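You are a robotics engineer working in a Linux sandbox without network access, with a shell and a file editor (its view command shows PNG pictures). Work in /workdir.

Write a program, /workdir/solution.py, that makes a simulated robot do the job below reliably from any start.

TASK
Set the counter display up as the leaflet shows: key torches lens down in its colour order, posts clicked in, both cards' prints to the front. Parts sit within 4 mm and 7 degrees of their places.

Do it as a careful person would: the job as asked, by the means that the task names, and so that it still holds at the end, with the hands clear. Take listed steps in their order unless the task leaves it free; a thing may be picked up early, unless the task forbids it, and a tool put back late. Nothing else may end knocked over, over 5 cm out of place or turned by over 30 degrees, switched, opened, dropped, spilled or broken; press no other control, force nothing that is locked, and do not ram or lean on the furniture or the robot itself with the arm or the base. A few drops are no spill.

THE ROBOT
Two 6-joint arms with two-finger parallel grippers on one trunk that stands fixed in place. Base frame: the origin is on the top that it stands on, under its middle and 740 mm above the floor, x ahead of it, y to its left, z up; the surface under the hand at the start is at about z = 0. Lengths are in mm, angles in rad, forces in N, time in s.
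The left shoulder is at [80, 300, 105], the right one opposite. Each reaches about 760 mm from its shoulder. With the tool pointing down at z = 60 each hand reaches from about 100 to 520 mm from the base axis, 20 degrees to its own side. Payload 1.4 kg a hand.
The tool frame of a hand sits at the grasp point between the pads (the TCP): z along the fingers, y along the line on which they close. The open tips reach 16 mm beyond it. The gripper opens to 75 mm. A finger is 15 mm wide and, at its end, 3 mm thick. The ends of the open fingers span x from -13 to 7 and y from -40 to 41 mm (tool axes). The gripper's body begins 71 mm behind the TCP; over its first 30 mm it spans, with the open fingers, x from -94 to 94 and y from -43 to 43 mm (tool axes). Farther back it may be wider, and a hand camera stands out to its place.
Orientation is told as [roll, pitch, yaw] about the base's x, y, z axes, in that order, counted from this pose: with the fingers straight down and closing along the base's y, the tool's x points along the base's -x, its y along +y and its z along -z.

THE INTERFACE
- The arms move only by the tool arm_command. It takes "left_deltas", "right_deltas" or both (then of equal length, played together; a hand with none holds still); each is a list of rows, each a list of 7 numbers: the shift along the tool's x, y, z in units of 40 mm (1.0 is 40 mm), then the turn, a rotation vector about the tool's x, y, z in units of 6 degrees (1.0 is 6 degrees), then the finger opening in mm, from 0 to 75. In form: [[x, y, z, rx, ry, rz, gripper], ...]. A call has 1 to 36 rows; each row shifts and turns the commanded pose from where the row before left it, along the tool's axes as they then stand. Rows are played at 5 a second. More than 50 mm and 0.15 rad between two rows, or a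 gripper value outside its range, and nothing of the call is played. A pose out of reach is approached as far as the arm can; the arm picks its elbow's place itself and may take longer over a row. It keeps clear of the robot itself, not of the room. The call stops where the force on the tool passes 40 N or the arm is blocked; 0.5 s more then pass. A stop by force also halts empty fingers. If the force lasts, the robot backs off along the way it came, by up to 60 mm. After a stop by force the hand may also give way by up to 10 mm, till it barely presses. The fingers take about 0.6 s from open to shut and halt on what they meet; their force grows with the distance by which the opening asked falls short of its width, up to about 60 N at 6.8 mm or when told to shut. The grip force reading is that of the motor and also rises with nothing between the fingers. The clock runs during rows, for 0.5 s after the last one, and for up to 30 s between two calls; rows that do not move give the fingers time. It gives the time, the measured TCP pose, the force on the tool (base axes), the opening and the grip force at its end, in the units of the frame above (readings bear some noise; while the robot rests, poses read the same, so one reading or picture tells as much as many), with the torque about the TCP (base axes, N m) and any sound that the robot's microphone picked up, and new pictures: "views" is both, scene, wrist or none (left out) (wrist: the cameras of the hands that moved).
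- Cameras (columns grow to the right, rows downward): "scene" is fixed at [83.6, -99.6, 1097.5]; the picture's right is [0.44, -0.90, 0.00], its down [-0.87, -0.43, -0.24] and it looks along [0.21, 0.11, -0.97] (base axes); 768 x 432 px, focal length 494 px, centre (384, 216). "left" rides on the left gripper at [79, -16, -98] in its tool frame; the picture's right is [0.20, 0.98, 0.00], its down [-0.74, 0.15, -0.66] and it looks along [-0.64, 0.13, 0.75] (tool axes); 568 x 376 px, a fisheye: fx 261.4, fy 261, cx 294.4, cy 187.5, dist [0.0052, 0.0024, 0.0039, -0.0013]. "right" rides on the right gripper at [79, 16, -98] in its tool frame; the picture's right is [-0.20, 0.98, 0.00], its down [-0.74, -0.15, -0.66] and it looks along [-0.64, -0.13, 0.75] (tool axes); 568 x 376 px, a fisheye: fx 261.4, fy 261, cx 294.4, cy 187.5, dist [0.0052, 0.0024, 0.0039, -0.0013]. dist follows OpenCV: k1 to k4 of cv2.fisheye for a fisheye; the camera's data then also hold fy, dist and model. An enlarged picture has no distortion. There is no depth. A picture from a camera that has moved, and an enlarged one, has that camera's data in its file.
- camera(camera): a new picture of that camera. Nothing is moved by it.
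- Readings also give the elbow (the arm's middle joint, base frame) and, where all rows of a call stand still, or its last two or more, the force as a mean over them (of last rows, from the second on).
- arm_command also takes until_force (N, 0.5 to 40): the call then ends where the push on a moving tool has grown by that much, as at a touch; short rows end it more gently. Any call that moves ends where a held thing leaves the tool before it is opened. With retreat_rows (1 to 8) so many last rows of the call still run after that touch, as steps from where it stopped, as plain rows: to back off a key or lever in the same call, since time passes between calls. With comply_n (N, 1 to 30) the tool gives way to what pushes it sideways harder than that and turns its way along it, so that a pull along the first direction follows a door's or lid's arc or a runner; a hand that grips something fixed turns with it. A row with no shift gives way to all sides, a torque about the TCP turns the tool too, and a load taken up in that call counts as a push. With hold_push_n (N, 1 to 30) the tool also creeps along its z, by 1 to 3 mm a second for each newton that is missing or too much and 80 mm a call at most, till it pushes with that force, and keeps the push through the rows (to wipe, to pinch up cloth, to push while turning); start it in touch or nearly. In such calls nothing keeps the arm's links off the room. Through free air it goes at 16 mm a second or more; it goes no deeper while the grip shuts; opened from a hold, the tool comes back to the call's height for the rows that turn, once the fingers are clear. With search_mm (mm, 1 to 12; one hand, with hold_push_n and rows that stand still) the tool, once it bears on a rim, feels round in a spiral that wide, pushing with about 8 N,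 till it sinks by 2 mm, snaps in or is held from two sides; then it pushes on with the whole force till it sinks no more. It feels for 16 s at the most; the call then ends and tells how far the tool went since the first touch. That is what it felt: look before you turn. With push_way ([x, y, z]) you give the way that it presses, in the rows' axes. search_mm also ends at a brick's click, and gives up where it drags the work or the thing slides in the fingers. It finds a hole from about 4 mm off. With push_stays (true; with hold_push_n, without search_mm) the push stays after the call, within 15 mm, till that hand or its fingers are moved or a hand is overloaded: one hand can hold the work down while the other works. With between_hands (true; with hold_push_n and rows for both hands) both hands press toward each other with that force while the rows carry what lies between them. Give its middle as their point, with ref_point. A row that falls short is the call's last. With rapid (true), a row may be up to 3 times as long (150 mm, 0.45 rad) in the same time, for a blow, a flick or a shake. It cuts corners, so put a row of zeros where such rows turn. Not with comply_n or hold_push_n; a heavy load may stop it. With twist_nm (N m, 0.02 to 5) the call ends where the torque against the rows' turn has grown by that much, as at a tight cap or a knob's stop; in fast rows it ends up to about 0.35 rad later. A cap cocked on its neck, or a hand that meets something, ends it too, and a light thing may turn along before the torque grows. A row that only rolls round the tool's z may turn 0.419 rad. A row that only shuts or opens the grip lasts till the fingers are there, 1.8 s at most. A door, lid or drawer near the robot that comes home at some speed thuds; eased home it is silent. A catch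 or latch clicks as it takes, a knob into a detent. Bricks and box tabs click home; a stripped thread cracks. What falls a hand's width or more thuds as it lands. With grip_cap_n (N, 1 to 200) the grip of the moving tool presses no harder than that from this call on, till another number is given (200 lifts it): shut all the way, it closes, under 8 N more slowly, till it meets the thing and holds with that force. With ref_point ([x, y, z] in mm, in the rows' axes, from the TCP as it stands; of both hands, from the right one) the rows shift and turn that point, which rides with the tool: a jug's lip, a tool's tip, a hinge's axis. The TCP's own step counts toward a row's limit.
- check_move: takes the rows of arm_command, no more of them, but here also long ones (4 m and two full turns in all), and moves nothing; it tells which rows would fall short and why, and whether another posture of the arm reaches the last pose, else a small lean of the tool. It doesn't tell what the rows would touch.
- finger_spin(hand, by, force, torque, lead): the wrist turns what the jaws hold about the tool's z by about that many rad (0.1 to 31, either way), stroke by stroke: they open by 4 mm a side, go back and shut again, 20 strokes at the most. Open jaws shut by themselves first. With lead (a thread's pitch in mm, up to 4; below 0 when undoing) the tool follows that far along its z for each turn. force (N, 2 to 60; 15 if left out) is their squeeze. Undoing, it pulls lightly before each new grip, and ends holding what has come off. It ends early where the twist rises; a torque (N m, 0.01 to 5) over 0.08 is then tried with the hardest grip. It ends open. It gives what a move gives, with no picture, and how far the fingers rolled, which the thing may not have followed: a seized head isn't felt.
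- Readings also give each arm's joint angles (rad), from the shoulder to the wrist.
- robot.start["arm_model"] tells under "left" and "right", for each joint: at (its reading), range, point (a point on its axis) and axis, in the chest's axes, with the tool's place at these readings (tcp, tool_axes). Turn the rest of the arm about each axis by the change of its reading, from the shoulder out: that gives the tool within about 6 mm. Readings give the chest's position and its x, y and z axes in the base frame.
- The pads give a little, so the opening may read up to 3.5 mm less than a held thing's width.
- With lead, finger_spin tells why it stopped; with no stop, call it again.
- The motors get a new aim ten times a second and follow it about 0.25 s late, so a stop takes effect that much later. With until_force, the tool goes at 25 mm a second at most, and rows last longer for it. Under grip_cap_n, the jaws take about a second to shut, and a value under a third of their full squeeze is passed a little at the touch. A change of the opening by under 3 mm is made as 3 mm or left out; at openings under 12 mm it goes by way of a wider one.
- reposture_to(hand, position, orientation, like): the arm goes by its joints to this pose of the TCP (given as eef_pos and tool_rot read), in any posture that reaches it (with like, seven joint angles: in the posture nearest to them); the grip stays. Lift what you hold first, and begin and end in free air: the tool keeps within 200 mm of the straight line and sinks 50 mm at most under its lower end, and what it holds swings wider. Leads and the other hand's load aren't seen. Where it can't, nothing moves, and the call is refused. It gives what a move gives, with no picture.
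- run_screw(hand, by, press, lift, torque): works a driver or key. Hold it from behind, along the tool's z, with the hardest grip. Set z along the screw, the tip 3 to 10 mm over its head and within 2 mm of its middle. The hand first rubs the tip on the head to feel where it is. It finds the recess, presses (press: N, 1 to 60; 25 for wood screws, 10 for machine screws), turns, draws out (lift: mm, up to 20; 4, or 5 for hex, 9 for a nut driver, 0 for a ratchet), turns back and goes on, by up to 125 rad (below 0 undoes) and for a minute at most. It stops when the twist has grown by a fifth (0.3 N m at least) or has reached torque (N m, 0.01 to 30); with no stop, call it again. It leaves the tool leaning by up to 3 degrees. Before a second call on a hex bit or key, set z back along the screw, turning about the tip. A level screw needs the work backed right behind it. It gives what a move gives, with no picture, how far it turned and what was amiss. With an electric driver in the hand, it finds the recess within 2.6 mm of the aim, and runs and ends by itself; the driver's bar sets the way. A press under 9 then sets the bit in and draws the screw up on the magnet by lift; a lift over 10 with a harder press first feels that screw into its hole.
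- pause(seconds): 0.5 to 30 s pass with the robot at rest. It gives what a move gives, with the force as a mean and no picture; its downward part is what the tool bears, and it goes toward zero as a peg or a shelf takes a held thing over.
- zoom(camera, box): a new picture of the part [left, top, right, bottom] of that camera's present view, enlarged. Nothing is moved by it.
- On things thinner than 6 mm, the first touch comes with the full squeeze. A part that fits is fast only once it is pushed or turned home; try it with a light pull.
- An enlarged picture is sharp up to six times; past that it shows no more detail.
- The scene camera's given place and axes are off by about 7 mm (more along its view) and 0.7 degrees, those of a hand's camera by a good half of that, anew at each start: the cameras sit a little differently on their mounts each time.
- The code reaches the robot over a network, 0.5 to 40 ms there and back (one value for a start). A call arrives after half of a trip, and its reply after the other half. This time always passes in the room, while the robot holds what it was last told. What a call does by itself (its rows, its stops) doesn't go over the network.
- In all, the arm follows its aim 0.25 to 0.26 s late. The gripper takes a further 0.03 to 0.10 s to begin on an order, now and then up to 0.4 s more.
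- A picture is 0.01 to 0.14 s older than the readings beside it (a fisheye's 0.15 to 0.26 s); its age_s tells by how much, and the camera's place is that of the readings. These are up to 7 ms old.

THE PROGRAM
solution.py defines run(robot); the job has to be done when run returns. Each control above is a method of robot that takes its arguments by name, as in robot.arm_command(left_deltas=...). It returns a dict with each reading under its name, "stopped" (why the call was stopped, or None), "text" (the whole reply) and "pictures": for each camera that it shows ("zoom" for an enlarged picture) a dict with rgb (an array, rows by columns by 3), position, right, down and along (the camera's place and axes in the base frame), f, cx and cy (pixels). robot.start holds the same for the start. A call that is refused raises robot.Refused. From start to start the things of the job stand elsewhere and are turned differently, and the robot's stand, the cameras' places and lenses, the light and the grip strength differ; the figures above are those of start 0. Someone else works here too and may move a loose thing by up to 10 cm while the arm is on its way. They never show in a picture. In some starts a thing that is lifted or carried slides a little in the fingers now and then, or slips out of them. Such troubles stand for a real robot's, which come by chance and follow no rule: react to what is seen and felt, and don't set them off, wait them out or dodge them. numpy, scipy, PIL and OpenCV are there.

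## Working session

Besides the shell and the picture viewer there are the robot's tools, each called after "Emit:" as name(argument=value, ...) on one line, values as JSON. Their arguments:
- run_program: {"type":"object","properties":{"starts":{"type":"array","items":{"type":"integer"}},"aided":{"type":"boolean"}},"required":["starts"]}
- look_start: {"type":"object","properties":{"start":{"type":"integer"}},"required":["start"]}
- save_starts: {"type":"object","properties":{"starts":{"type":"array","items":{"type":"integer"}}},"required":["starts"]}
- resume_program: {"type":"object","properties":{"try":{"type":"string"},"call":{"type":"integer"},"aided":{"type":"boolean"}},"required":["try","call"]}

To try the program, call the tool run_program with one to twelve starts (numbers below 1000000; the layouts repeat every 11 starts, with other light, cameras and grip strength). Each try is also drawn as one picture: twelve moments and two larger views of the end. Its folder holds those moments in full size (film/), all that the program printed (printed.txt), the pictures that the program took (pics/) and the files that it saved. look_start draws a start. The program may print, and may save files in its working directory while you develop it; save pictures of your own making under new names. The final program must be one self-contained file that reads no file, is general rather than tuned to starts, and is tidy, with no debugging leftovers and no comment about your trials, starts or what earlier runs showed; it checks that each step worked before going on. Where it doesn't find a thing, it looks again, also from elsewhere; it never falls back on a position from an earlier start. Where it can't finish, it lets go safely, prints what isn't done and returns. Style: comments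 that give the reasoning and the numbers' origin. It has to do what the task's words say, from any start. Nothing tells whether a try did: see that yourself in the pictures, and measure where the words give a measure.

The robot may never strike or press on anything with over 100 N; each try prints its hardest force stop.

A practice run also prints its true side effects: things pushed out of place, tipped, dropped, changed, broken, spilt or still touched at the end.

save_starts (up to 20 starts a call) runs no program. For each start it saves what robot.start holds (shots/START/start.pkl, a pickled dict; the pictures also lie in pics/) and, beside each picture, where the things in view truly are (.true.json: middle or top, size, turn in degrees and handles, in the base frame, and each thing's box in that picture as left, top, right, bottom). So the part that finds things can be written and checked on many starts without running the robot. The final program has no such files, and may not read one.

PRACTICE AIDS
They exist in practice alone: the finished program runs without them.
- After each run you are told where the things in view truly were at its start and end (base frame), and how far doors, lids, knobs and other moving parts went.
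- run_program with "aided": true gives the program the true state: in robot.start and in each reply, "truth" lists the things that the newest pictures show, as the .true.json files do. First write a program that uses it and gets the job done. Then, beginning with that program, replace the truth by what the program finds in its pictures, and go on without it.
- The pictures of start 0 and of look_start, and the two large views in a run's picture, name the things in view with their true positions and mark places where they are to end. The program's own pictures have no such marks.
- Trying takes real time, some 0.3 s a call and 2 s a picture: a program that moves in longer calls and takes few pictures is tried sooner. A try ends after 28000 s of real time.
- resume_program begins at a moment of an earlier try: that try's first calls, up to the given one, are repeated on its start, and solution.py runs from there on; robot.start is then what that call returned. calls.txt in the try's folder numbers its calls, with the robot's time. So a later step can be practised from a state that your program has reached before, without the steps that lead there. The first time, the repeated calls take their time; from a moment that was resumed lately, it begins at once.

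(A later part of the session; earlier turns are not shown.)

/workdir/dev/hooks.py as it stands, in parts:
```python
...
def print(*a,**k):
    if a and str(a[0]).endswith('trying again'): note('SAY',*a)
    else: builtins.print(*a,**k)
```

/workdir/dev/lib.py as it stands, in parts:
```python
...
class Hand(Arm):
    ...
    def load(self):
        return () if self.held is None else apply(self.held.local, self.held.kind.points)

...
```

```bash
cd /workdir && cat dev/x_all.py; cat src/f_find.py; for k in 7 8 10; do echo == $k; grep -v glide runs/024_start$k/log.txt | cut -c1-150 | tail -70; done
```

```text
_run=run
_init=Job.__init__
def _job_init(s,r): _init(s,r);Dev.cell=s
Job.__init__=_job_init
traced(Job,['survey','read_leaflet','place_base','complete','draw_rack_near','return_rack','withdraw']);traced(Worker,['look_over','put_all_down']);traced(Cell,['lose'])
def dump():
    for t in Dev.cell.things: note(t.name,t.known,brief(t.pose),versus(t))
_pb=Job.place_base
def _place_base(s):
    note(s.order);dump();save();note('STATE',Dev.calls);_pb(s);save();note('STATE',Dev.calls)
Job.place_base=_place_base
def run(robot):
    w=Wrapped(robot)
    try:
        if RESUME:
            c=restore(w,RESUME)
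            if not any(t.seat and t.parent is not c.rack for t in c.things) and not any(h.held for h in c.hands.values()): c.place_base()
            for k in STAGES: c.fill(*c.places[k])
            if STAGES[-1]==15: c.complete(c.places);c.return_rack();c.withdraw();print(c.undone(c.places))
        else: _run(w)
    except Exception: note(traceback.format_exc());print('exception')
    finally:
        dump();save('end')
        c=Dev.cell
        print('real %.0f s;'%(time.time()-Dev.t0),'misses',' '.join('%.1f/%.0f'%(s.miss(p)[0],s.miss(p)[1]/DEG) for s,ps in c.places for p in ps if p.seat is s))
# ----------------------------------------------------------------------------
# Finding things by their colours
# ----------------------------------------------------------------------------
def likeness():
    """How well a colour that is seen (column) bears out the one expected (row); the last is "hidden"."""
    table = np.pad(2 * np.eye(len(NAMES), dtype=np.float32) - 1, (0, 1))
    for a, b, worth in (("white", "grey", 0.9), ("navy", "black", 0.5), ("navy", "blue", 0.3), ("grey", "black", -0.3)):
        table[NAMES.index(a), NAMES.index(b)] = table[NAMES.index(b), NAMES.index(a)] = worth
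    # Purple in the shade reads as navy, and a gloss on any colour as white or as the table's.
    table[NAMES.index("purple"), NAMES.index("navy")] = 0.3
    table[[NAMES.index(name) for name in TORCH_COLOURS], NAMES.index("white")] = 0
    # "print" stands for a busy drawing, which may show any colour but the table's.
    table[NAMES.index("print"), 1:-1] = 0.6
    table[NAMES.index("print"), [NAMES.index("navy"), NAMES.index("black")]] = 0
    return table


LIKENESS, HIDDEN = likeness(), len(NAMES)
TABLE_TOP = np.array([(-50, -1000), (690, 1000)])


def pixel_grid(low, high, step):
    return np.stack(np.meshgrid(*[np.arange(a, b + 0.01, step) for a, b in zip(low, high)]), -1)


def tint_of(view):
    """The camera's colour cast, from the bare table: the bluer half of what is not dark where it should lie."""
    pixels = pixel_grid((2, 2), view.size - 3, 6).reshape(-1, 2)
    x, y, _ = view.on_level(pixels, 0).T
    bare = (view.cast(pixels, view.scene)[1] < 0) & (x > 0) & (x < 520) & (y > -450) & (y < 800)
    if bare.sum() < 400:
        return None
    seen = view.sample(pixels[None, bare])[0]
    seen = seen[seen.mean(1) > np.percentile(seen.mean(1), 85) - 0.6]
    seen = seen[np.argsort(seen @ (-2, 1, 1))][len(seen) // 2:]
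    return np.median(seen, 0) - LOG_COLOURS[0]


def colours_at(view, pixels):
    """The nearest of the known colours; light and shade change the brightness, so that counts little."""
    off = (view.sample(pixels) - view.tint)[..., None, :] - LOG_COLOURS[:NAMES.index("print")]
    brightness = off.mean(-1, keepdims=True)
    return (((off - brightness) ** 2).sum(-1) + 0.1 * brightness[..., 0] ** 2).argmin(-1)


def new_colours(view, pixels, without):
    """The colours on a grid of pixels, but for those that show the robot or other known things."""
    others = [body for body in view.scene if body not in without]
    owner = view.cast(pixels.reshape(-1, 2), others)[1].reshape(pixels.shape[:2])
    hidden = ndimage.binary_dilation(owner >= 0) | ~view.holds(pixels)
    return np.where(hidden, HIDDEN, colours_at(view, pixels))


def blobs(view, kind, colours, pixels):
    """Spots on the table where a patch of the kind's colours has about its size."""
    mask = np.isin(colours, [NAMES.index(name) for name in kind.signs])
    labels, count = ndimage.label(ndimage.binary_closing(ndimage.uniform_filter(mask * 1.0, 3) > 0.4, iterations=2))
    sizes = np.sort(np.ptp(kind.sketch.box, axis=0))
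    height = apply(kind.rests[0], kind.sketch.centre)[2]
    spots = []
    for k in range(1, count + 1):
        members = pixels[labels == k]
        spot = view.on_level(members.mean(0), height)
        depth = apply(inv(view.camera.pose), spot)[2]
        area = len(members) * ((pixels[0, 1, 0] - pixels[0, 0, 0]) * depth / view.f) ** 2
        if 0.12 < area / (sizes[1] * sizes[2]) < 3.5 and (spot[:2] > TABLE_TOP[0]).all() and (spot[:2] < TABLE_TOP[1]).all():
            spots.append((area, spot))
    return [spot for _, spot in sorted(spots, key=lambda s: -s[0])]


def resting_poses(view, group, spot, turns=30):
    """Lays the group's rough shape over the colours round a spot, in every rest and turn: (score, pose, oddness), best first."""
    kind, to_first = group[0].kind, inv(group[0].pose)
    parts = [(thing.kind.sketch, to_first @ thing.pose) for thing in group]
    radius = norm(np.vstack([apply(T, shape.box) for shape, T in parts]) - kind.sketch.centre, axis=1).max()
    middle, signs = view.pixels(spot), [NAMES.index(name) for name in kind.signs]
    step = radius * view.f / apply(inv(view.camera.pose), spot)[2] / 18
    seen = new_colours(view, pixel_grid(middle - 31 * step, middle + 31 * step, step), group)
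    window = pixel_grid(middle - 21 * step, middle + 21 * step, step)
    found = [(-1.0, shift(*spot), 0.0)]
    for k, rest in enumerate(kind.rests):
        centre = apply(rest, kind.sketch.centre)
        at = view.on_level(middle, centre[2])
        for yaw in np.arange(*(kind.yaws if k or len(kind.twins) == 1 else (0, 180)), 360 / turns) * DEG:
            pose = on_table(*at[:2], yaw) @ shift(*-centre[:2]) @ rest
            shown = view.cast(window.reshape(-1, 2), [Fixture(shape, pose @ T) for shape, T in parts])[3].reshape(window.shape[:2])
            if np.isin(shown, signs).sum() < 10:
                continue
            # The thing's colours earn where they show, and its own colour costs just outside its outline.
            layers = [(LIKENESS[c][seen], shown == c) for c in np.unique(shown) if c]
            layers.append((-0.7 * np.isin(seen, signs), ndimage.binary_dilation(shown > 0, iterations=2) & (shown == 0)))
            score = sum(cv2.matchTemplate(np.float32(worth), np.float32(where), cv2.TM_CCORR) for worth, where in layers)
            _, best, _, place = cv2.minMaxLoc(score / ((shown > 0).sum() + 5))
            by = view.on_level(middle + (np.array(place) - 10) * step, centre[2]) - at
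            found.append((best - kind.oddness[k], moved(pose, by), kind.oddness[k]))
    return sorted(found, key=lambda f: -f[0])


def colour_match(fit):
    """How well the colours agree where a fit has its things, from -1 to 1; less if most of them is hidden."""
    view, group = fit.view, fit.things
    fit.belief.x = fit.x.copy()
    sketches = [Fixture(thing.kind.sketch, thing.pose) for thing in group]
    uv = view.pixels(np.vstack([apply(sketch.pose, sketch.shape.box) for sketch in sketches]))
    step = np.ptp(uv, axis=0).max() / 50
    pixels = pixel_grid(uv.min(0) - 4 * step, uv.max(0) + 4 * step, step)
    shown = view.cast(pixels.reshape(-1, 2), sketches)[3].reshape(pixels.shape[:2])
    others = [body for body in view.scene if body not in group]
    foremost = view.cast(pixels.reshape(-1, 2), sketches + others)[1].reshape(shown.shape)
    seen = np.where(ndimage.binary_dilation(foremost >= len(group)) | ~view.holds(pixels), HIDDEN, colours_at(view, pixels))
    fit.belief.x = fit.start.copy()
    spilt = np.isin(seen, [NAMES.index(name) for name in group[0].kind.signs]) & ndimage.binary_dilation(shown > 0, iterations=3)
    spilt &= ~ndimage.binary_dilation(shown > 0)
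    inside = (shown > 0) & (seen != HIDDEN)
    return (LIKENESS[shown, seen][inside].sum() - 0.7 * spilt.sum()) / max(inside.sum(), 0.7 * (shown > 0).sum(), 1)


def recognise(view, group, spot):
    """Settles in a close view whether the group lies near the spot. If so, the belief takes it."""
    thing, belief, trials = group[0], group[0].belief, []
    poses = resting_poses(view, group, spot)
    for score, pose, oddness in poses:
        alike = [apart(pose @ twin, other)[1] < 28 * DEG for *_, other in trials for twin in thing.kind.twins]
        if score < max(0.2, poses[0][0] - 0.2) or any(alike) or len(trials) == 4:
            continue
        # The edges are sought close to where the colours are, but that tells nothing yet of the camera's place.
        thing.put(pose, spread(100, 0.02, 0.02, 30), NUDGED)
        near = np.zeros_like(belief.P)
        near[thing.part, thing.part] = thing.covariance(spread(2.5 + np.ptp(thing.kind.sketch.box) / 70, 5, 1.5, 5))
        fit = Fit(view, group, belief.P.copy())
        worth = fit.refine(Fit(view, group, near).seek(3).x, (2.5, 1.5, 0.8)) - oddness / 2
        colours = colour_match(fit)
        # In a clear view the right thing meets 0.65 of its edges or more; drawings and other things up to 0.55.
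        trials.append((worth + 0.3 * colours + 0.5 * score, worth > 0.62 and colours > 0.3, fit.x, pose))
    _, thing.found, x, pose = max(trials, key=lambda trial: trial[0], default=(0, False, None, None))
    if thing.found:
        thing.put(pose, spread(100, 0.02, 0.02, 30), NUDGED)
        fit = Fit(view, group, belief.P)
        fit.refine(x, (0.8,))
        if thing.kind is LEAFLET:
            # Its drawing is not known exactly enough to calibrate a camera by it.
            thing.put(pose @ from_vector(fit.x[thing.part]), 2 * NUDGED, spread(8, 6, 1, 3))
        else:
            fit.accept()
    return thing.found


def colour_order(view, leaflet):
    """The torches' colours in the leaflet's panel, back row first and from the left; None if it can't be read."""
    belief, P = leaflet.belief, leaflet.belief.P.copy()
    P[leaflet.part, leaflet.part] += leaflet.slack
    fit = Fit(view, [leaflet], P).seek()
    if fit.match < 0.5:
        return None
    ring = np.array([level(a) for a in range(0, 360, 20)])[:, (0, 2, 1)] @ LEAFLET_LEAN[:3, :3].T
    points = LEAFLET_DISCS[:, None] + np.vstack([2.5 * ring, 4.5 * ring])
    belief.x = fit.x
    seen = colours_at(view, view.pixels(apply(leaflet.pose, points)))
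    belief.x = fit.start
    shares = np.array([(seen == NAMES.index(name)).mean(1) for name in TORCH_COLOURS])
    order = [TORCH_COLOURS[k] for k in shares.argmax(0)]
    return order if shares.max(0).min() > 0.25 and sorted(order) == sorted(2 * TORCH_COLOURS) else None
== 7
[16 c22 65s]   rec scene leaflet [ 525. -142.   37.] True match 0.84 colour 0.57 (500 -42 0 | -0 -0 -90)
[17 c23 71s]   rec scene rack [ 450. -436.   13.] False  
[18 c24 77s]   rec scene tall step [ 440. -397.   23.] False  
[20 c27 86s]   fit right green torch match 0.95 surprise 1 n 256 moved 16.4/2.2
[21 c28 87s]   fit right cap match 0.94 surprise 1 n 408 moved 1.4/0.5
[23 c30 97s]   rec right purple torch [327. 134.  11.] True match 0.98 colour 0.77 (302 153 13 | 101 -75 46)
[24 c31 101s]   rec right purple torch [128.  21.  11.] True match 0.98 colour 0.78 (102 3 13 | 101 -75 112)
[25 c32 107s]   rec right red torch [165. 195.  11.] True match 0.98 colour 0.60 (137 182 13 | 101 -75 97)
[27 c35 122s]   rec left tall step [209. 701.  24.] False  
[28 c37 129s]   fit left base match 0.83 surprise 0 n 262 moved 8.6/1.5
[28 c37 130s]   fit left base match 0.83 surprise 0 n 262 moved 8.6/1.5
[29 c38 131s]   fit left purple torch match 0.96 surprise 2 n 280 moved 2.8/0.1
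[31 c40 147s]   rec left rack [ 607. -930.   13.] False  
[31 c40 148s] > park left
[32 c43 156s]   fit right base match 0.84 surprise 2 n 293 moved 5.1/0.7
[32 c43 157s]   fit right base match 0.85 surprise 1 n 290 moved 5.1/0.7
[33 c44 158s]   fit right green torch match 0.97 surprise 1 n 348 moved 1.0/0.1
[35 c46 171s]   rec right rack [ 661. -924.   13.] False  
[36 c47 178s]   rec right tall step [ 563. -382.   24.] False  
[37 c49 184s]   fit left base match 0.82 surprise 1 n 268 moved 2.8/0.3
[37 c49 185s]   fit left base match 0.83 surprise 0 n 269 moved 2.8/0.2
[38 c50 187s]   fit left purple torch match 0.85 surprise 1 n 343 moved 1.7/0.3
[40 c52 194s]   rec left tall step [ 449. -985.   24.] False  
[41 c53 214s]   rec left rack [ 384. -913.   13.] False  
[42 c54 219s]   rec left tall step [-106. -458.   20.] False  
[44 c56 223s]   rec scene green torch [422. 183.  11.] True match 0.96 colour 0.86 (391 177 13 | 101 -75 89)
[45 c57 237s]   rec scene rack [  -36. -1005.    13.] False  
[46 c58 241s]   rec scene tall step [  27. -492.   24.] False  
[48 c60 250s]   rec scene rack [-138. -372.   13.] False  
[50 c63 258s]   fit left green torch match 0.97 surprise 3 n 311 moved 4.4/0.5
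[52 c65 266s]   rec left tall step [752. 171.  24.] False  
[54 c68 274s]   rec left tall step [ 545. 1040.   23.] False  
[55 c70 277s]   fit right base match 0.84 surprise 1 n 296 moved 1.9/0.3
[55 c70 278s]   fit right base match 0.86 surprise 1 n 296 moved 2.1/0.3
[56 c71 279s]   fit right low step match 0.39 surprise 3 n 300 moved 2.8/0.3
[56 c71 279s]   fit right low step match 0.43 surprise 7 n 315 moved 11.1/0.7
[56 c71 280s]   fit right low step match 0.52 surprise 5 n 313 moved 12.7/1.9
[56 c71 280s]   UNSEEN low step
[58 c74 287s]   fit left green torch match 0.97 surprise 0 n 253 moved 0.5/0.1
[59 c75 288s]   fit left purple torch match 0.98 surprise 0 n 327 moved 0.7/0.0
[61 c78 292s]   fit right green torch match 0.89 surprise 4 n 279 moved 4.2/0.6
[62 c79 293s]   fit right yellow torch match 0.96 surprise 1 n 282 moved 1.1/0.1
[65 c82 302s]   rec scene rack [ -43. -999.   13.] False  
[66 c83 306s]   rec scene tall step [  26. -488.   23.] False  
[68 c85 309s]   rec scene tall step [  26. -487.   24.] True match 0.63 colour 0.38 (19 -459 -0 | -0 0 126)
[70 c88 314s]   fit right purple torch match 0.97 surprise 0 n 271 moved 0.8/0.1
[71 c89 315s] < survey TROUBLE not found: rack
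[71 c89 315s] > withdraw
[71 c89 315s] > put_all_down
[71 c89 315s] > park left
[71 c90 317s] > park right
[71 c91 319s] leaflet True (500 -42 0 | -0 -0 -90) 
[71 c91 319s] rack False (-119 -1151 0 | 0 0 -84) 
[71 c91 319s] base True (267 -240 -0 | -0 -0 -93) vs truth [-3.3 -1.7 -0. ] yaw -0.6 tilt 0
[71 c91 319s] tall step True (20 -459 -0 | -0 0 126) vs truth [-255.3   30.4   -0.5] yaw -166.3 tilt 0
[71 c91 319s] low step True (285 -524 -0 | 0 -0 112) vs truth [255.6 -39.6  -0.5] yaw 165.8 tilt 0
[71 c91 319s] red torch True (388 -16 13 | 101 -75 90) vs truth [-2.1 -2.8  0.3]
[71 c91 319s] yellow torch True (297 -45 13 | 101 -75 54) vs truth [-2.1 -2.9  0.3]
[71 c91 319s] green torch True (207 -6 13 | 101 -75 89) vs truth [-2.7 -2.1  0.3]
[71 c91 319s] purple torch True (300 153 13 | 101 -75 46) vs truth [-2.2 -3.   0.3]
[71 c91 319s] red torch True (135 184 13 | 101 -75 97) vs truth [-0.7 -2.5  0.3]
[71 c91 319s] yellow torch True (89 -114 13 | 101 -75 96) vs truth [-3.7 -2.7  0.3]
[71 c91 319s] green torch True (389 178 13 | 101 -75 89) vs truth [-1.9 -3.   0.3]
[71 c91 319s] purple torch True (99 3 13 | 101 -75 112) vs truth [-1.4 -2.   0.3]
[71 c91 319s] cap True (448 -166 -0 | -0 0 34) vs truth [-2.9 -2.8 -0. ] yaw -0.7 tilt 0
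[71 c91 319s] cap True (434 71 -0 | -0 -0 68) vs truth [-2.8 -2.5 -0. ] yaw 0.1 tilt 0
[71 c91 319s] post False (-130 -1052 6 | 0 0 -84) vs truth [-607.6 -726.9   -0.5] yaw 32.0 tilt 0
[71 c91 319s] post False (-109 -1251 6 | 0 0 -84) vs truth [-586.7 -925.8   -0.5] yaw 32.0 tilt 0
[71 c91 319s] header card False (-67 -1146 6 | 0 0 -84) vs truth [-547.5 -708.     0. ] yaw 32.0 tilt 0
[71 c91 319s] price card False (-119 -1151 6 | 0 0 -84) vs truth [-551.2 -737.4    0. ] yaw 32.0 tilt 5
== 8
[8 c14 51s]   rec scene low step [ 307. -840.   12.] False  
[9 c15 70s]   rec scene rack [ 165. -880.   13.] False  
[10 c16 80s]   rec scene tall step [ 292. -849.   24.] False  
[11 c17 97s]   rec scene rack [  247. -1002.    13.] False  
[12 c18 107s]   rec scene base [192. -74.  15.] True match 0.86 colour 0.56 (268 -86 -0 | 0 0 169)
[14 c20 122s]   rec scene cap [364. 250.   8.] True match 0.83 colour 0.88 (368 250 -0 | 0 0 168)
[15 c21 127s]   rec scene green torch [210.  90.  11.] True match 0.98 colour 0.90 (181 81 13 | 101 -75 97)
[16 c22 129s]   rec scene purple torch [423. 148.  11.] True match 0.94 colour 0.89 (394 148 13 | 101 -75 82)
[17 c23 133s]   rec scene red torch [208. 340.  11.] True match 0.97 colour 0.87 (180 352 13 | 101 -75 59)
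[18 c24 136s]   rec scene purple torch [144. 236.  11.] True match 0.70 colour 0.82 (114 240 13 | 101 -75 74)
[19 c25 138s]   rec scene green torch [305. 321.  11.] True match 0.98 colour 0.91 (276 330 13 | 101 -75 65)
[20 c26 143s]   rec scene cap [ 68. 306.   8.] False  
[22 c28 152s]   rec scene cap [395. 745.   8.] False  
[23 c29 155s]   rec scene cap [ 69. 306.   8.] False  
[24 c31 160s]   fit right green torch match 0.96 surprise 2 n 230 moved 39.7/4.8
[25 c32 161s]   fit right purple torch match 0.98 surprise 1 n 311 moved 2.5/0.5
[27 c34 169s]   rec right cap [407.  59.   8.] True match 0.94 colour 0.97 (409 60 -0 | -0 0 148)
[28 c35 171s]   rec right yellow torch [103.  74.  11.] True match 0.98 colour 0.73 (79 88 13 | 101 -75 45)
[29 c36 173s]   rec right yellow torch [298.  59.  11.] True match 0.98 colour 0.51 (270 49 13 | 101 -75 95)
[30 c38 178s]   fit right base match 0.95 surprise 3 n 270 moved 4.7/1.1
[32 c40 191s]   rec right tall step [ 230. -419.   24.] True match 0.96 colour 0.94 (226 -401 0 | -0 0 87)
[33 c41 205s]   rec right rack [ 741. -496.   13.] False  
[34 c43 211s]   fit left green torch match 0.94 surprise 1 n 261 moved 17.4/2.2
[35 c44 213s]   fit left red torch match 0.95 surprise 4 n 319 moved 3.9/0.7
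[37 c46 222s]   rec left low step [ 577. 1084.   12.] False  
[38 c47 228s]   rec left rack [ 604. 1098.   13.] False  
[39 c49 233s]   fit left base match 0.89 surprise 2 n 279 moved 8.9/1.2
[40 c50 234s]   fit left tall step match 0.90 surprise 0 n 231 moved 0.9/0.1
[42 c52 241s]   rec left low step [  265. -1007.    12.] False  
[43 c53 244s]   rec left low step [ 155. -374.   12.] True match 0.95 colour 0.93 (158 -371 0 | 0 0 93)
[44 c54 255s]   rec left rack [ 218. -846.   13.] False  
[45 c55 263s]   rec left rack [ 677. -647.   13.] False  
[46 c57 268s]   fit left base match 0.86 surprise 1 n 275 moved 2.0/0.4
[46 c57 269s]   fit left base match 0.88 surprise 1 n 275 moved 2.1/0.4
[47 c58 270s]   fit left green torch match 0.94 surprise 3 n 247 moved 1.9/0.1
[49 c60 273s]   rec left red torch [349. 180.  11.] True match 0.97 colour 0.79 (318 179 13 | 101 -75 81)
[51 c62 279s]   rec scene rack [ 203. -855.   13.] False  
[54 c66 286s]   fit left red torch match 0.92 surprise 0 n 395 moved 0.7/0.1
[55 c67 287s]   fit left green torch match 0.93 surprise 0 n 305 moved 0.6/0.1
[57 c70 293s]   fit right base match 0.83 surprise 1 n 394 moved 2.2/0.3
[57 c70 294s]   fit right base match 0.82 surprise 0 n 392 moved 2.3/0.2
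[58 c71 295s]   fit right yellow torch match 0.96 surprise 1 n 250 moved 1.7/0.1
[60 c74 301s]   fit right yellow torch match 0.91 surprise 2 n 414 moved 2.7/0.5
[61 c75 302s]   fit right yellow torch match 0.86 surprise 0 n 448 moved 0.7/0.0
[63 c78 307s]   fit left green torch match 0.90 surprise 1 n 369 moved 1.7/0.3
[64 c79 308s]   fit left red torch match 0.98 surprise 2 n 419 moved 2.0/0.4
[65 c80 310s] < survey TROUBLE no free place to look from
[65 c80 310s] > withdraw
[65 c80 310s] > put_all_down
[65 c80 310s] > park left
[65 c81 312s] > park right
[65 c82 314s] leaflet True (477 171 -0 | 0 0 -90) 
[65 c82 314s] rack False (239 -848 0 | 0 0 96) 
[65 c82 314s] base True (275 -79 0 | -0 -0 169) vs truth [-12.7   0.2   0. ] yaw 0.1 tilt 0
[65 c82 314s] tall step True (232 -401 0 | -0 0 88) vs truth [-12.   -0.1  -0.5] yaw -0.2 tilt 0
[65 c82 314s] low step True (158 -371 0 | 0 0 93) vs truth [-12.7   0.5  -0.5] yaw -179.9 tilt 0
[65 c82 314s] red torch True (185 357 13 | 101 -75 60) vs truth [-12.    0.3   0.3]
[65 c82 314s] yellow torch True (83 88 13 | 101 -75 46) vs truth [-13.5   0.6   0.3]
[65 c82 314s] green torch True (186 87 13 | 101 -75 97) vs truth [-13.1   0.5   0.3]
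[65 c82 314s] purple torch True (399 154 13 | 101 -75 82) vs truth [-13.1   0.3   0.3]
[65 c82 314s] red torch True (317 180 13 | 101 -75 82) vs truth [-12.7   0.6   0.3]
[65 c82 314s] yellow torch True (274 50 13 | 101 -75 96) vs truth [-13.6   0.7   0.3]
[65 c82 314s] green torch True (280 336 13 | 101 -75 65) vs truth [-13.5   0.9   0.3]
[65 c82 314s] purple torch True (119 246 13 | 101 -75 75) vs truth [-13.    1.    0.3]
[65 c82 314s] cap True (371 257 -0 | 0 -0 168) vs truth [-12.8   1.6  -0. ] yaw -0.7 tilt 0
[65 c82 314s] cap True (413 63 -0 | -0 -0 149) vs truth [-12.8   1.2  -0. ] yaw -0.2 tilt 0
[65 c82 314s] post False (249 -948 6 | 0 0 96) vs truth [-164.9 -660.6   -0.5] yaw -150.0 tilt 0
[65 c82 314s] post False (228 -749 6 | 0 0 96) vs truth [-185.8 -461.7   -0.5] yaw -150.0 tilt 0
[65 c82 314s] header card False (187 -854 6 | 0 0 96) vs truth [-234.1 -453.6    0. ] yaw -150.0 tilt 0
[65 c82 314s] price card False (239 -848 6 | 0 0 96) vs truth [-134.4 -469.2    0. ] yaw -150.0 tilt 0
== 10
[0 c0 0s] > survey
[1 c3 3s]   fit left finger+ match 0.78 surprise 2 n 627 moved 5.9/0.3
[1 c3 3s] > park left
[2 c7 7s]   fit right finger+ match 0.77 surprise 1 n 818 moved 1.8/0.4
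[2 c7 7s] > park right
[4 c10 21s]   rec scene leaflet [ 538. -104.   37.] True match 0.21 colour 0.13 (525 -8 0 | -0 0 -93)
[5 c11 22s]   rec scene cap [147. -78.   8.] True match 0.95 colour 0.37 (151 -75 0 | 0 -0 133)
[6 c12 23s]   rec scene cap [146.  82.   8.] True match 0.89 colour 0.37 (151 85 0 | 0 0 49)
[7 c13 26s]   rec scene red torch [275. 103.  11.] True match 0.96 colour 0.84 (246 105 13 | 101 -75 77)
[8 c14 29s]   rec scene purple torch [442.  59.  11.] True match 0.98 colour 0.87 (414 62 13 | 101 -75 77)
[9 c15 32s]   rec scene purple torch [284.  36.  11.] True match 0.94 colour 0.86 (255 38 13 | 101 -75 77)
[10 c16 36s]   rec scene base [ 327. -271.   15.] True match 0.87 colour 0.99 (339 -279 -0 | 0 0 27)
[11 c17 39s]   rec scene red torch [383. -16.  11.] True match 0.96 colour 0.81 (358 -20 13 | 101 -75 79)
[12 c18 43s]   rec scene green torch [409. 153.  11.] True match 0.97 colour 0.85 (385 137 13 | 101 -75 100)
[13 c19 46s]   rec scene green torch [265. -29.  11.] True match 0.95 colour 0.85 (239 -28 13 | 101 -75 73)
[14 c20 50s]   rec scene yellow torch [ 262. -104.   11.] True match 0.95 colour 0.72 (235 -101 13 | 101 -75 69)
[15 c21 53s]   rec scene yellow torch [ 396. -109.   11.] True match 0.91 colour 0.70 (371 -118 13 | 101 -75 89)
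[16 c22 61s]   rec scene low step [ 560. -546.   12.] False  
[17 c23 67s]   rec scene tall step [ 548. -533.   24.] False  
[18 c24 80s]   rec scene rack [ 579. -518.   13.] True match 0.74 colour 0.72 (560 -512 -0 | 0 -0 -109)
[21 c28 95s]   fit right green torch match 0.95 surprise 1 n 274 moved 19.4/2.5
[22 c29 96s]   fit right purple torch match 0.98 surprise 1 n 283 moved 1.2/0.5
[24 c31 104s]   rec right low step [284. 650.  12.] False  
[26 c34 119s]   rec left low step [529. 891.  12.] False  
[27 c35 124s]   rec left low step [257. 639.  12.] False  
[27 c35 124s] > park right
[28 c38 133s]   fit left base match 0.85 surprise 1 n 314 moved 17.3/3.1
[28 c38 135s]   fit left base match 0.86 surprise 1 n 313 moved 17.3/3.1
[29 c39 137s]   fit left purple torch match 0.97 surprise 2 n 332 moved 1.9/0.1
[31 c42 144s]   fit right base match 0.88 surprise 2 n 228 moved 4.1/0.4
[32 c43 145s]   fit right yellow torch match 0.93 surprise 1 n 352 moved 1.2/0.3
[35 c47 159s]   rec left low step [565. 730.  12.] False  
[36 c48 167s]   rec left tall step [569. 739.  24.] False  
[38 c50 174s]   rec scene tall step [ 356. -542.   24.] True match 0.94 colour 0.84 (351 -539 0 | -0 0 64)
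[41 c54 183s]   fit right red torch match 0.98 surprise 1 n 261 moved 2.9/0.3
[42 c55 185s]   fit right cap match 0.94 surprise 0 n 304 moved 0.4/0.1
[44 c58 192s]   fit right green torch match 0.97 surprise 0 n 288 moved 1.0/0.2
[45 c59 193s]   fit right purple torch match 0.97 surprise 0 n 289 moved 0.3/0.1
[47 c62 200s]   fit right base match 0.86 surprise 1 n 346 moved 2.0/0.3
[47 c62 201s]   fit right base match 0.86 surprise 0 n 344 moved 2.2/0.3
[48 c63 205s]   fit right rack++++ match 0.80 surprise 1 n 852 moved 1.3/0.1
[48 c63 211s]   fit right rack++++ match 0.80 surprise 1 n 823 moved 1.9/0.3
[48 c63 214s]   fit right rack++++ match 0.82 surprise 0 n 821 moved 1.5/0.3
[51 c68 224s]   fit left red torch match 0.95 surprise 1 n 259 moved 4.2/0.7
[52 c69 226s]   fit left purple torch match 0.96 surprise 0 n 311 moved 0.7/0.2
[56 c73 234s]   rec scene low step [278. 606.  12.] False  
[57 c74 236s] < survey TROUBLE no free place to look from
[57 c74 236s] > withdraw
[57 c74 236s] > put_all_down
[57 c74 236s] > park left
[57 c75 239s] > park right
[57 c76 241s] leaflet True (525 -8 0 | -0 0 -93) 
[57 c76 241s] rack True (557 -513 0 | 0 -0 -109) 
[57 c76 241s] base True (338 -277 -0 | -0 0 27) vs truth [-2.3 -3.8 -0. ] yaw -0.4 tilt 0
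[57 c76 241s] tall step True (350 -541 0 | -0 0 64) vs truth [-4.6 -4.  -0.5] yaw -180.0 tilt 0
[57 c76 241s] low step False (283 622 0 | 0 0 84) vs truth [ 202.7 1098.8   -0.5] yaw -75.0 tilt 0
[57 c76 241s] red torch True (250 104 13 | 101 -75 77) vs truth [ 0.7 -5.1  0.3]
[57 c76 241s] yellow torch True (234 -98 13 | 101 -75 69) vs truth [-0.9 -4.2  0.3]
[57 c76 241s] green torch True (385 139 13 | 101 -75 100) vs truth [ 1.1 -6.2  0.3]
[57 c76 241s] purple torch True (416 60 13 | 101 -75 77) vs truth [-0.3 -5.6  0.3]
[57 c76 241s] red torch True (357 -18 13 | 101 -75 79) vs truth [-0.6 -5.   0.3]
[57 c76 241s] yellow torch True (370 -116 13 | 101 -75 88) vs truth [-0.7 -5.5  0.3]
[57 c76 241s] green torch True (238 -25 13 | 101 -75 73) vs truth [ 0.1 -4.1  0.3]
[57 c76 241s] purple torch True (257 36 13 | 101 -75 77) vs truth [ 0.7 -4.2  0.3]
[57 c76 241s] cap True (152 -78 -0 | 0 0 132) vs truth [-0.9 -2.3 -0. ] yaw -0.6 tilt 0
[57 c76 241s] cap True (152 82 -0 | -0 0 49) vs truth [ 0.7 -3.2 -0. ] yaw -0.8 tilt 0
[57 c76 241s] post True (589 -419 6 | -0 -0 -109) vs truth [ 60.4 184.   -0.5] yaw -0.1 tilt 0
[57 c76 241s] post True (524 -608 6 | -0 -0 -109) vs truth [-5.2 -4.8 -0.5] yaw -0.1 tilt 0
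[57 c76 241s] header card True (606 -531 6 | 0 -0 -109) vs truth [-4.3 -5.5 -0. ] yaw -0.1 tilt 0
[57 c76 241s] price card True (557 -514 6 | -0 0 -109) vs truth [-4.4 -5.7 -0. ] yaw -0.1 tilt 0
```

```bash
cd /workdir && cat dev/tile.py dev/snap.py; ls runs/024_start7/pics | head -20; grep -v glide runs/024_start7/log.txt | cut -c1-150 | head -24
```

```text
import sys,cv2,numpy as np
def tile(files,cols=3,out='/workdir/dev/v.png',w=None,label=True):
    ims=[cv2.imread(f) if isinstance(f,str) else f for f in files]
    if w: ims=[cv2.resize(i,(w,int(i.shape[0]*w/i.shape[1])),interpolation=cv2.INTER_AREA if w<i.shape[1] else cv2.INTER_CUBIC) for i in ims]
    W=max(i.shape[1] for i in ims);H=max(i.shape[0] for i in ims)
    rows=(len(ims)+cols-1)//cols
    M=np.zeros((rows*H,cols*W,3),np.uint8)
    for k,i in enumerate(ims):
        y,x=k//cols*H,k%cols*W
        M[y:y+i.shape[0],x:x+i.shape[1]]=i
        if label and isinstance(files[k],str): cv2.putText(M,files[k].split('/')[-1][:-4],(x+4,y+16),0,.5,(0,0,255),1)
    cv2.imwrite(out,M)
if __name__=='__main__':
    tile(sys.argv[3:],int(sys.argv[1]),w=int(sys.argv[2]))
"""load a snapshot of the belief with its picture"""
import sys,os,re,pickle;sys.path.insert(0,'/workdir/dev')
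import libh as L
from libh import *
from fake import Fake
def kinds(): 
    K={}
    for v in list(vars(L).values())+list(L.TORCHES.values()):
        if isinstance(v,L.Kind): K[v.name]=v
    return K
def load(path):
    d=pickle.load(open(path,'rb'));run=os.path.dirname(os.path.dirname(os.path.abspath(path)))
    f=run+'/start.pkl'
    if not os.path.exists(f): f='/workdir/shots/%s/start.pkl'%run.split('start')[-1]
    r=Fake(f,L);c=Cell(r);K=kinds();Dev.cell=c;Dev.truth=d['truth']
    for name,found,home,slack,parent in d['things']:
        t=c.add(K[name]);t.found,t.home,t.slack=found,home,slack
    for t,(*_,parent) in zip(c.things,d['things']): t.parent=c.hands[parent] if isinstance(parent,str) else None if parent is None else c.things[parent]
    if len(d['x'])<len(c.belief.x):
        keep=np.r_[0:c.left.lens.part.start,c.right.lens.part.stop:len(c.belief.x)];x=c.belief.x.copy();P=c.belief.P.copy();x[keep]=d['x'];P[np.ix_(keep,keep)]=d['P'];d['x'],d['P']=x,P
    c.belief.x,c.belief.P=d['x'],d['P'];c.scene_camera.home=d['scene'];c.side_wall=d['wall'];c.far_left=d.get('far_left');c.tints=d.get('tints',{})
    for k,(q,lev,op,cam,aim,held) in d['hands'].items():
        h=c.hands[k];h.q,h.levers,h.opening,h.camera.home,h.aim=q,lev,op,cam,aim;h.held=None if held is None else c.things[held]
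        r.T[k]=h.reading(q);r.g[k]=op
    pic=dict(d['picture'],rgb=cv2.imdecode(d['png'],1));Dev.picture=pic;Dev.cam=d['cam']
    return c,View(pic,c.scene_camera if d['cam']=='scene' else c.hands[d['cam']].lens,c.bodies(),c.tints.get(d['cam'],0.))
def true_pose(name,k=0):
    t=[t for t in Dev.truth if t['name']==name][k];return shift(*t['centre'][:2],t['foot_top_z'][0])@turn(z=t['yaw']*DEG)
000_left.json
000_left.png
000_right.json
000_right.png
000_scene.json
000_scene.png
003_zoom.json
003_zoom.png
008_zoom.json
008_zoom.png
010_zoom.json
010_zoom.png
011_zoom.json
011_zoom.png
013_zoom.json
013_zoom.png
014_zoom.json
014_zoom.png
015_zoom.json
015_zoom.png
[0 c0 0s] > survey
[1 c3 3s]   fit left finger+ match 0.84 surprise 1 n 833 moved 2.4/0.4
[1 c3 3s] > park left
[2 c7 7s]   fit right finger+ match 0.80 surprise 6 n 802 moved 8.7/0.5
[2 c7 7s] > park right
[4 c10 19s]   rec scene leaflet [ 545. -145.   37.] False  
[5 c11 21s]   rec scene base [ 283. -240.   15.] True match 0.87 colour 0.99 (269 -240 0 | 0 0 -93)
[6 c12 23s]   rec scene cap [ 468. -173.    8.] True match 0.89 colour 0.68 (451 -167 0 | -0 -0 34)
[7 c13 25s]   rec scene yellow torch [343. -62.  11.] True match 0.96 colour 0.79 (299 -47 13 | 101 -75 54)
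[8 c14 28s]   rec scene green torch [254.  -5.  11.] True match 0.98 colour 0.88 (209 -9 13 | 101 -75 89)
[9 c15 31s]   rec scene red torch [438. -15.  11.] True match 0.97 colour 0.88 (390 -20 13 | 101 -75 89)
[10 c16 36s]   rec scene yellow torch [ 134. -108.   11.] True match 0.97 colour 0.63 (93 -118 13 | 101 -75 96)
[11 c17 40s]   rec scene cap [454.  68.   8.] True match 0.97 colour 0.68 (437 67 0 | -0 -0 68)
[12 c18 43s]   rec scene low step [ 283. -495.   12.] True match 0.65 colour 0.90 (286 -528 -0 | -0 -0 112)
[13 c19 50s]   rec scene tall step [ 462. -400.   24.] False  
[14 c20 58s]   rec scene rack [ 468. -452.   13.] False  
[16 c22 65s]   rec scene leaflet [ 525. -142.   37.] True match 0.84 colour 0.57 (500 -42 0 | -0 -0 -90)
[17 c23 71s]   rec scene rack [ 450. -436.   13.] False  
[18 c24 77s]   rec scene tall step [ 440. -397.   23.] False  
[20 c27 86s]   fit right green torch match 0.95 surprise 1 n 256 moved 16.4/2.2
[21 c28 87s]   fit right cap match 0.94 surprise 1 n 408 moved 1.4/0.5
[23 c30 97s]   rec right purple torch [327. 134.  11.] True match 0.98 colour 0.77 (302 153 13 | 101 -75 46)
[24 c31 101s]   rec right purple torch [128.  21.  11.] True match 0.98 colour 0.78 (102 3 13 | 101 -75 112)
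[25 c32 107s]   rec right red torch [165. 195.  11.] True match 0.98 colour 0.60 (137 182 13 | 101 -75 97)
```

```bash
cd /workdir && python3 dev/tile.py 3 600 runs/024_start7/pics/*zoom*.png 2>/dev/null | head -1; ls runs/024_start7/pics | wc -l;  ls runs/024_start7/look | tr '\n' ' '
```

```text
148
001.jpg 002.jpg 004.jpg 005.jpg 006.jpg 007.jpg 008.jpg 009.jpg 010.jpg 011.jpg 012.jpg 013.jpg 014.jpg 016.jpg 017.jpg 018.jpg 020.jpg 021.jpg 023.jpg 024.jpg 025.jpg 027.jpg 028.jpg 029.jpg 031.jpg 032.jpg 033.jpg 035.jpg 036.jpg 037.jpg 038.jpg 040.jpg 041.jpg 042.jpg 044.jpg 045.jpg 046.jpg 048.jpg 050.jpg 052.jpg 054.jpg 055.jpg 056.jpg 058.jpg 059.jpg 061.jpg 062.jpg 065.jpg 066.jpg 068.jpg 070.jpg 
```

```bash
cd /workdir && R=runs/024_start; python3 dev/tile.py 3 560 ${R}7/pics/008_zoom.png ${R}7/look/012.jpg ${R}7/look/014.jpg ${R}8/pics/008_zoom.png ${R}8/look/009.jpg ${R}10/pics/008_zoom.png
```

```text
(no output)
```

View /workdir/dev/v.png

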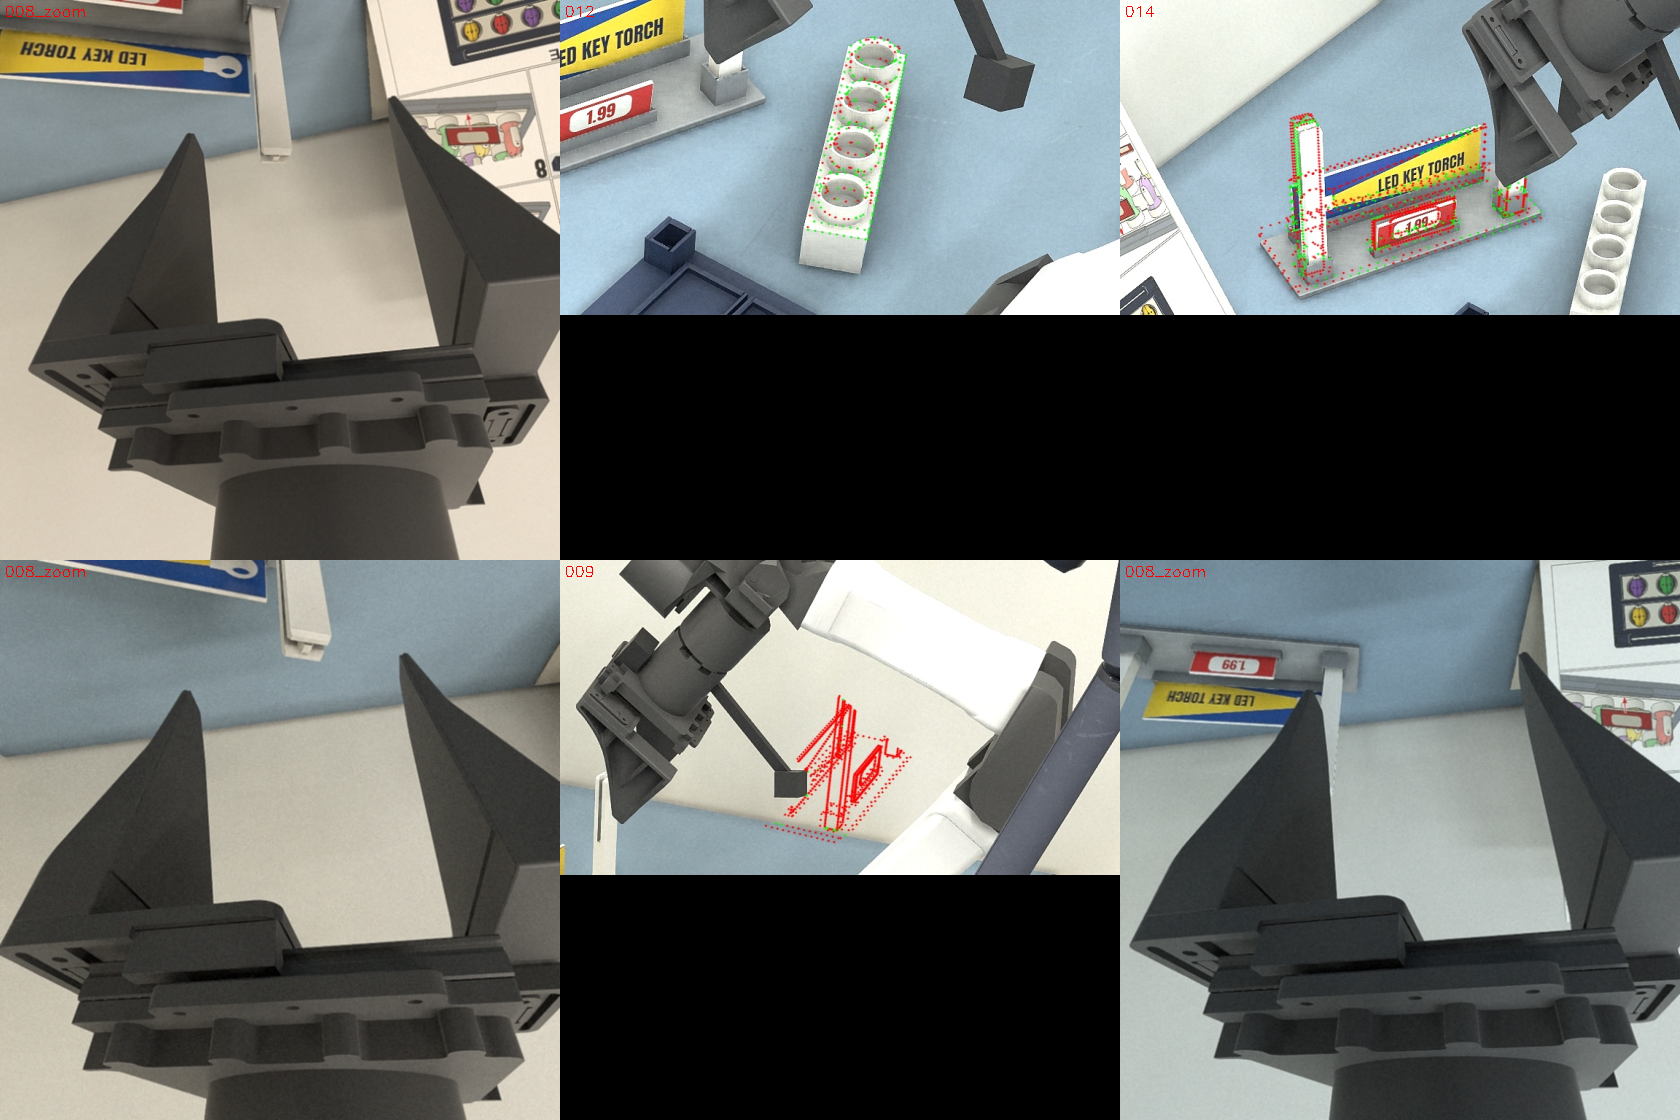

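```bash
cd /workdir && R=runs/024_start; ls ${R}7/pics | sed -n 7,30p | tr '\n' ' '; python3 dev/tile.py 3 600 ${R}7/pics/010_zoom.png ${R}8/pics/010_zoom.png ${R}10/pics/010_zoom.png ${R}7/pics/000_scene.png ${R}8/pics/000_scene.png ${R}10/pics/000_scene.png; python3 - <<'E'
import json,glob
for k in range(11):
    j=json.load(open('/workdir/runs/024_start%d/pics/000_scene.json'%k));print(k,j.get('position'),j.get('along'),j.get('f'))
E
```

```text
003_zoom.json 003_zoom.png 008_zoom.json 008_zoom.png 010_zoom.json 010_zoom.png 011_zoom.json 011_zoom.png 013_zoom.json 013_zoom.png 014_zoom.json 014_zoom.png 015_zoom.json 015_zoom.png 016_zoom.json 016_zoom.png 017_zoom.json 017_zoom.png 018_zoom.json 018_zoom.png 019_zoom.json 019_zoom.png 020_zoom.json 020_zoom.png 0 [83.6, -99.6, 1097.5] [0.2139, 0.1061, -0.9711] 494.0
1 [15.3, -357.2, 1043.2] [0.2381, 0.3044, -0.9223] 407.8
2 [-479.6, 509.6, 1025.6] [0.5443, -0.5042, -0.6705] 593.5
3 [-114.9, 345.5, 871.0] [0.4155, -0.479, -0.7732] 593.5
4 [-6.4, 403.0, 1085.7] [0.2496, -0.1158, -0.9614] 426.0
5 [-152.9, 260.2, 1017.5] [0.3994, -0.4124, -0.8188] 525.0
6 [-421.6, 686.2, 922.4] [0.5466, -0.5993, -0.5849] 593.5
7 [-149.0, 428.9, 866.7] [0.3609, -0.5166, -0.7764] 536.8
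8 [-262.7, 1309.4, 1110.7] [0.2981, -0.7468, -0.5945] 593.5
9 [-279.5, -267.6, 851.7] [0.5035, 0.4719, -0.7237] 539.0
10 [-55.3, -17.2, 1152.1] [0.2948, -0.0785, -0.9523] 488.0
```

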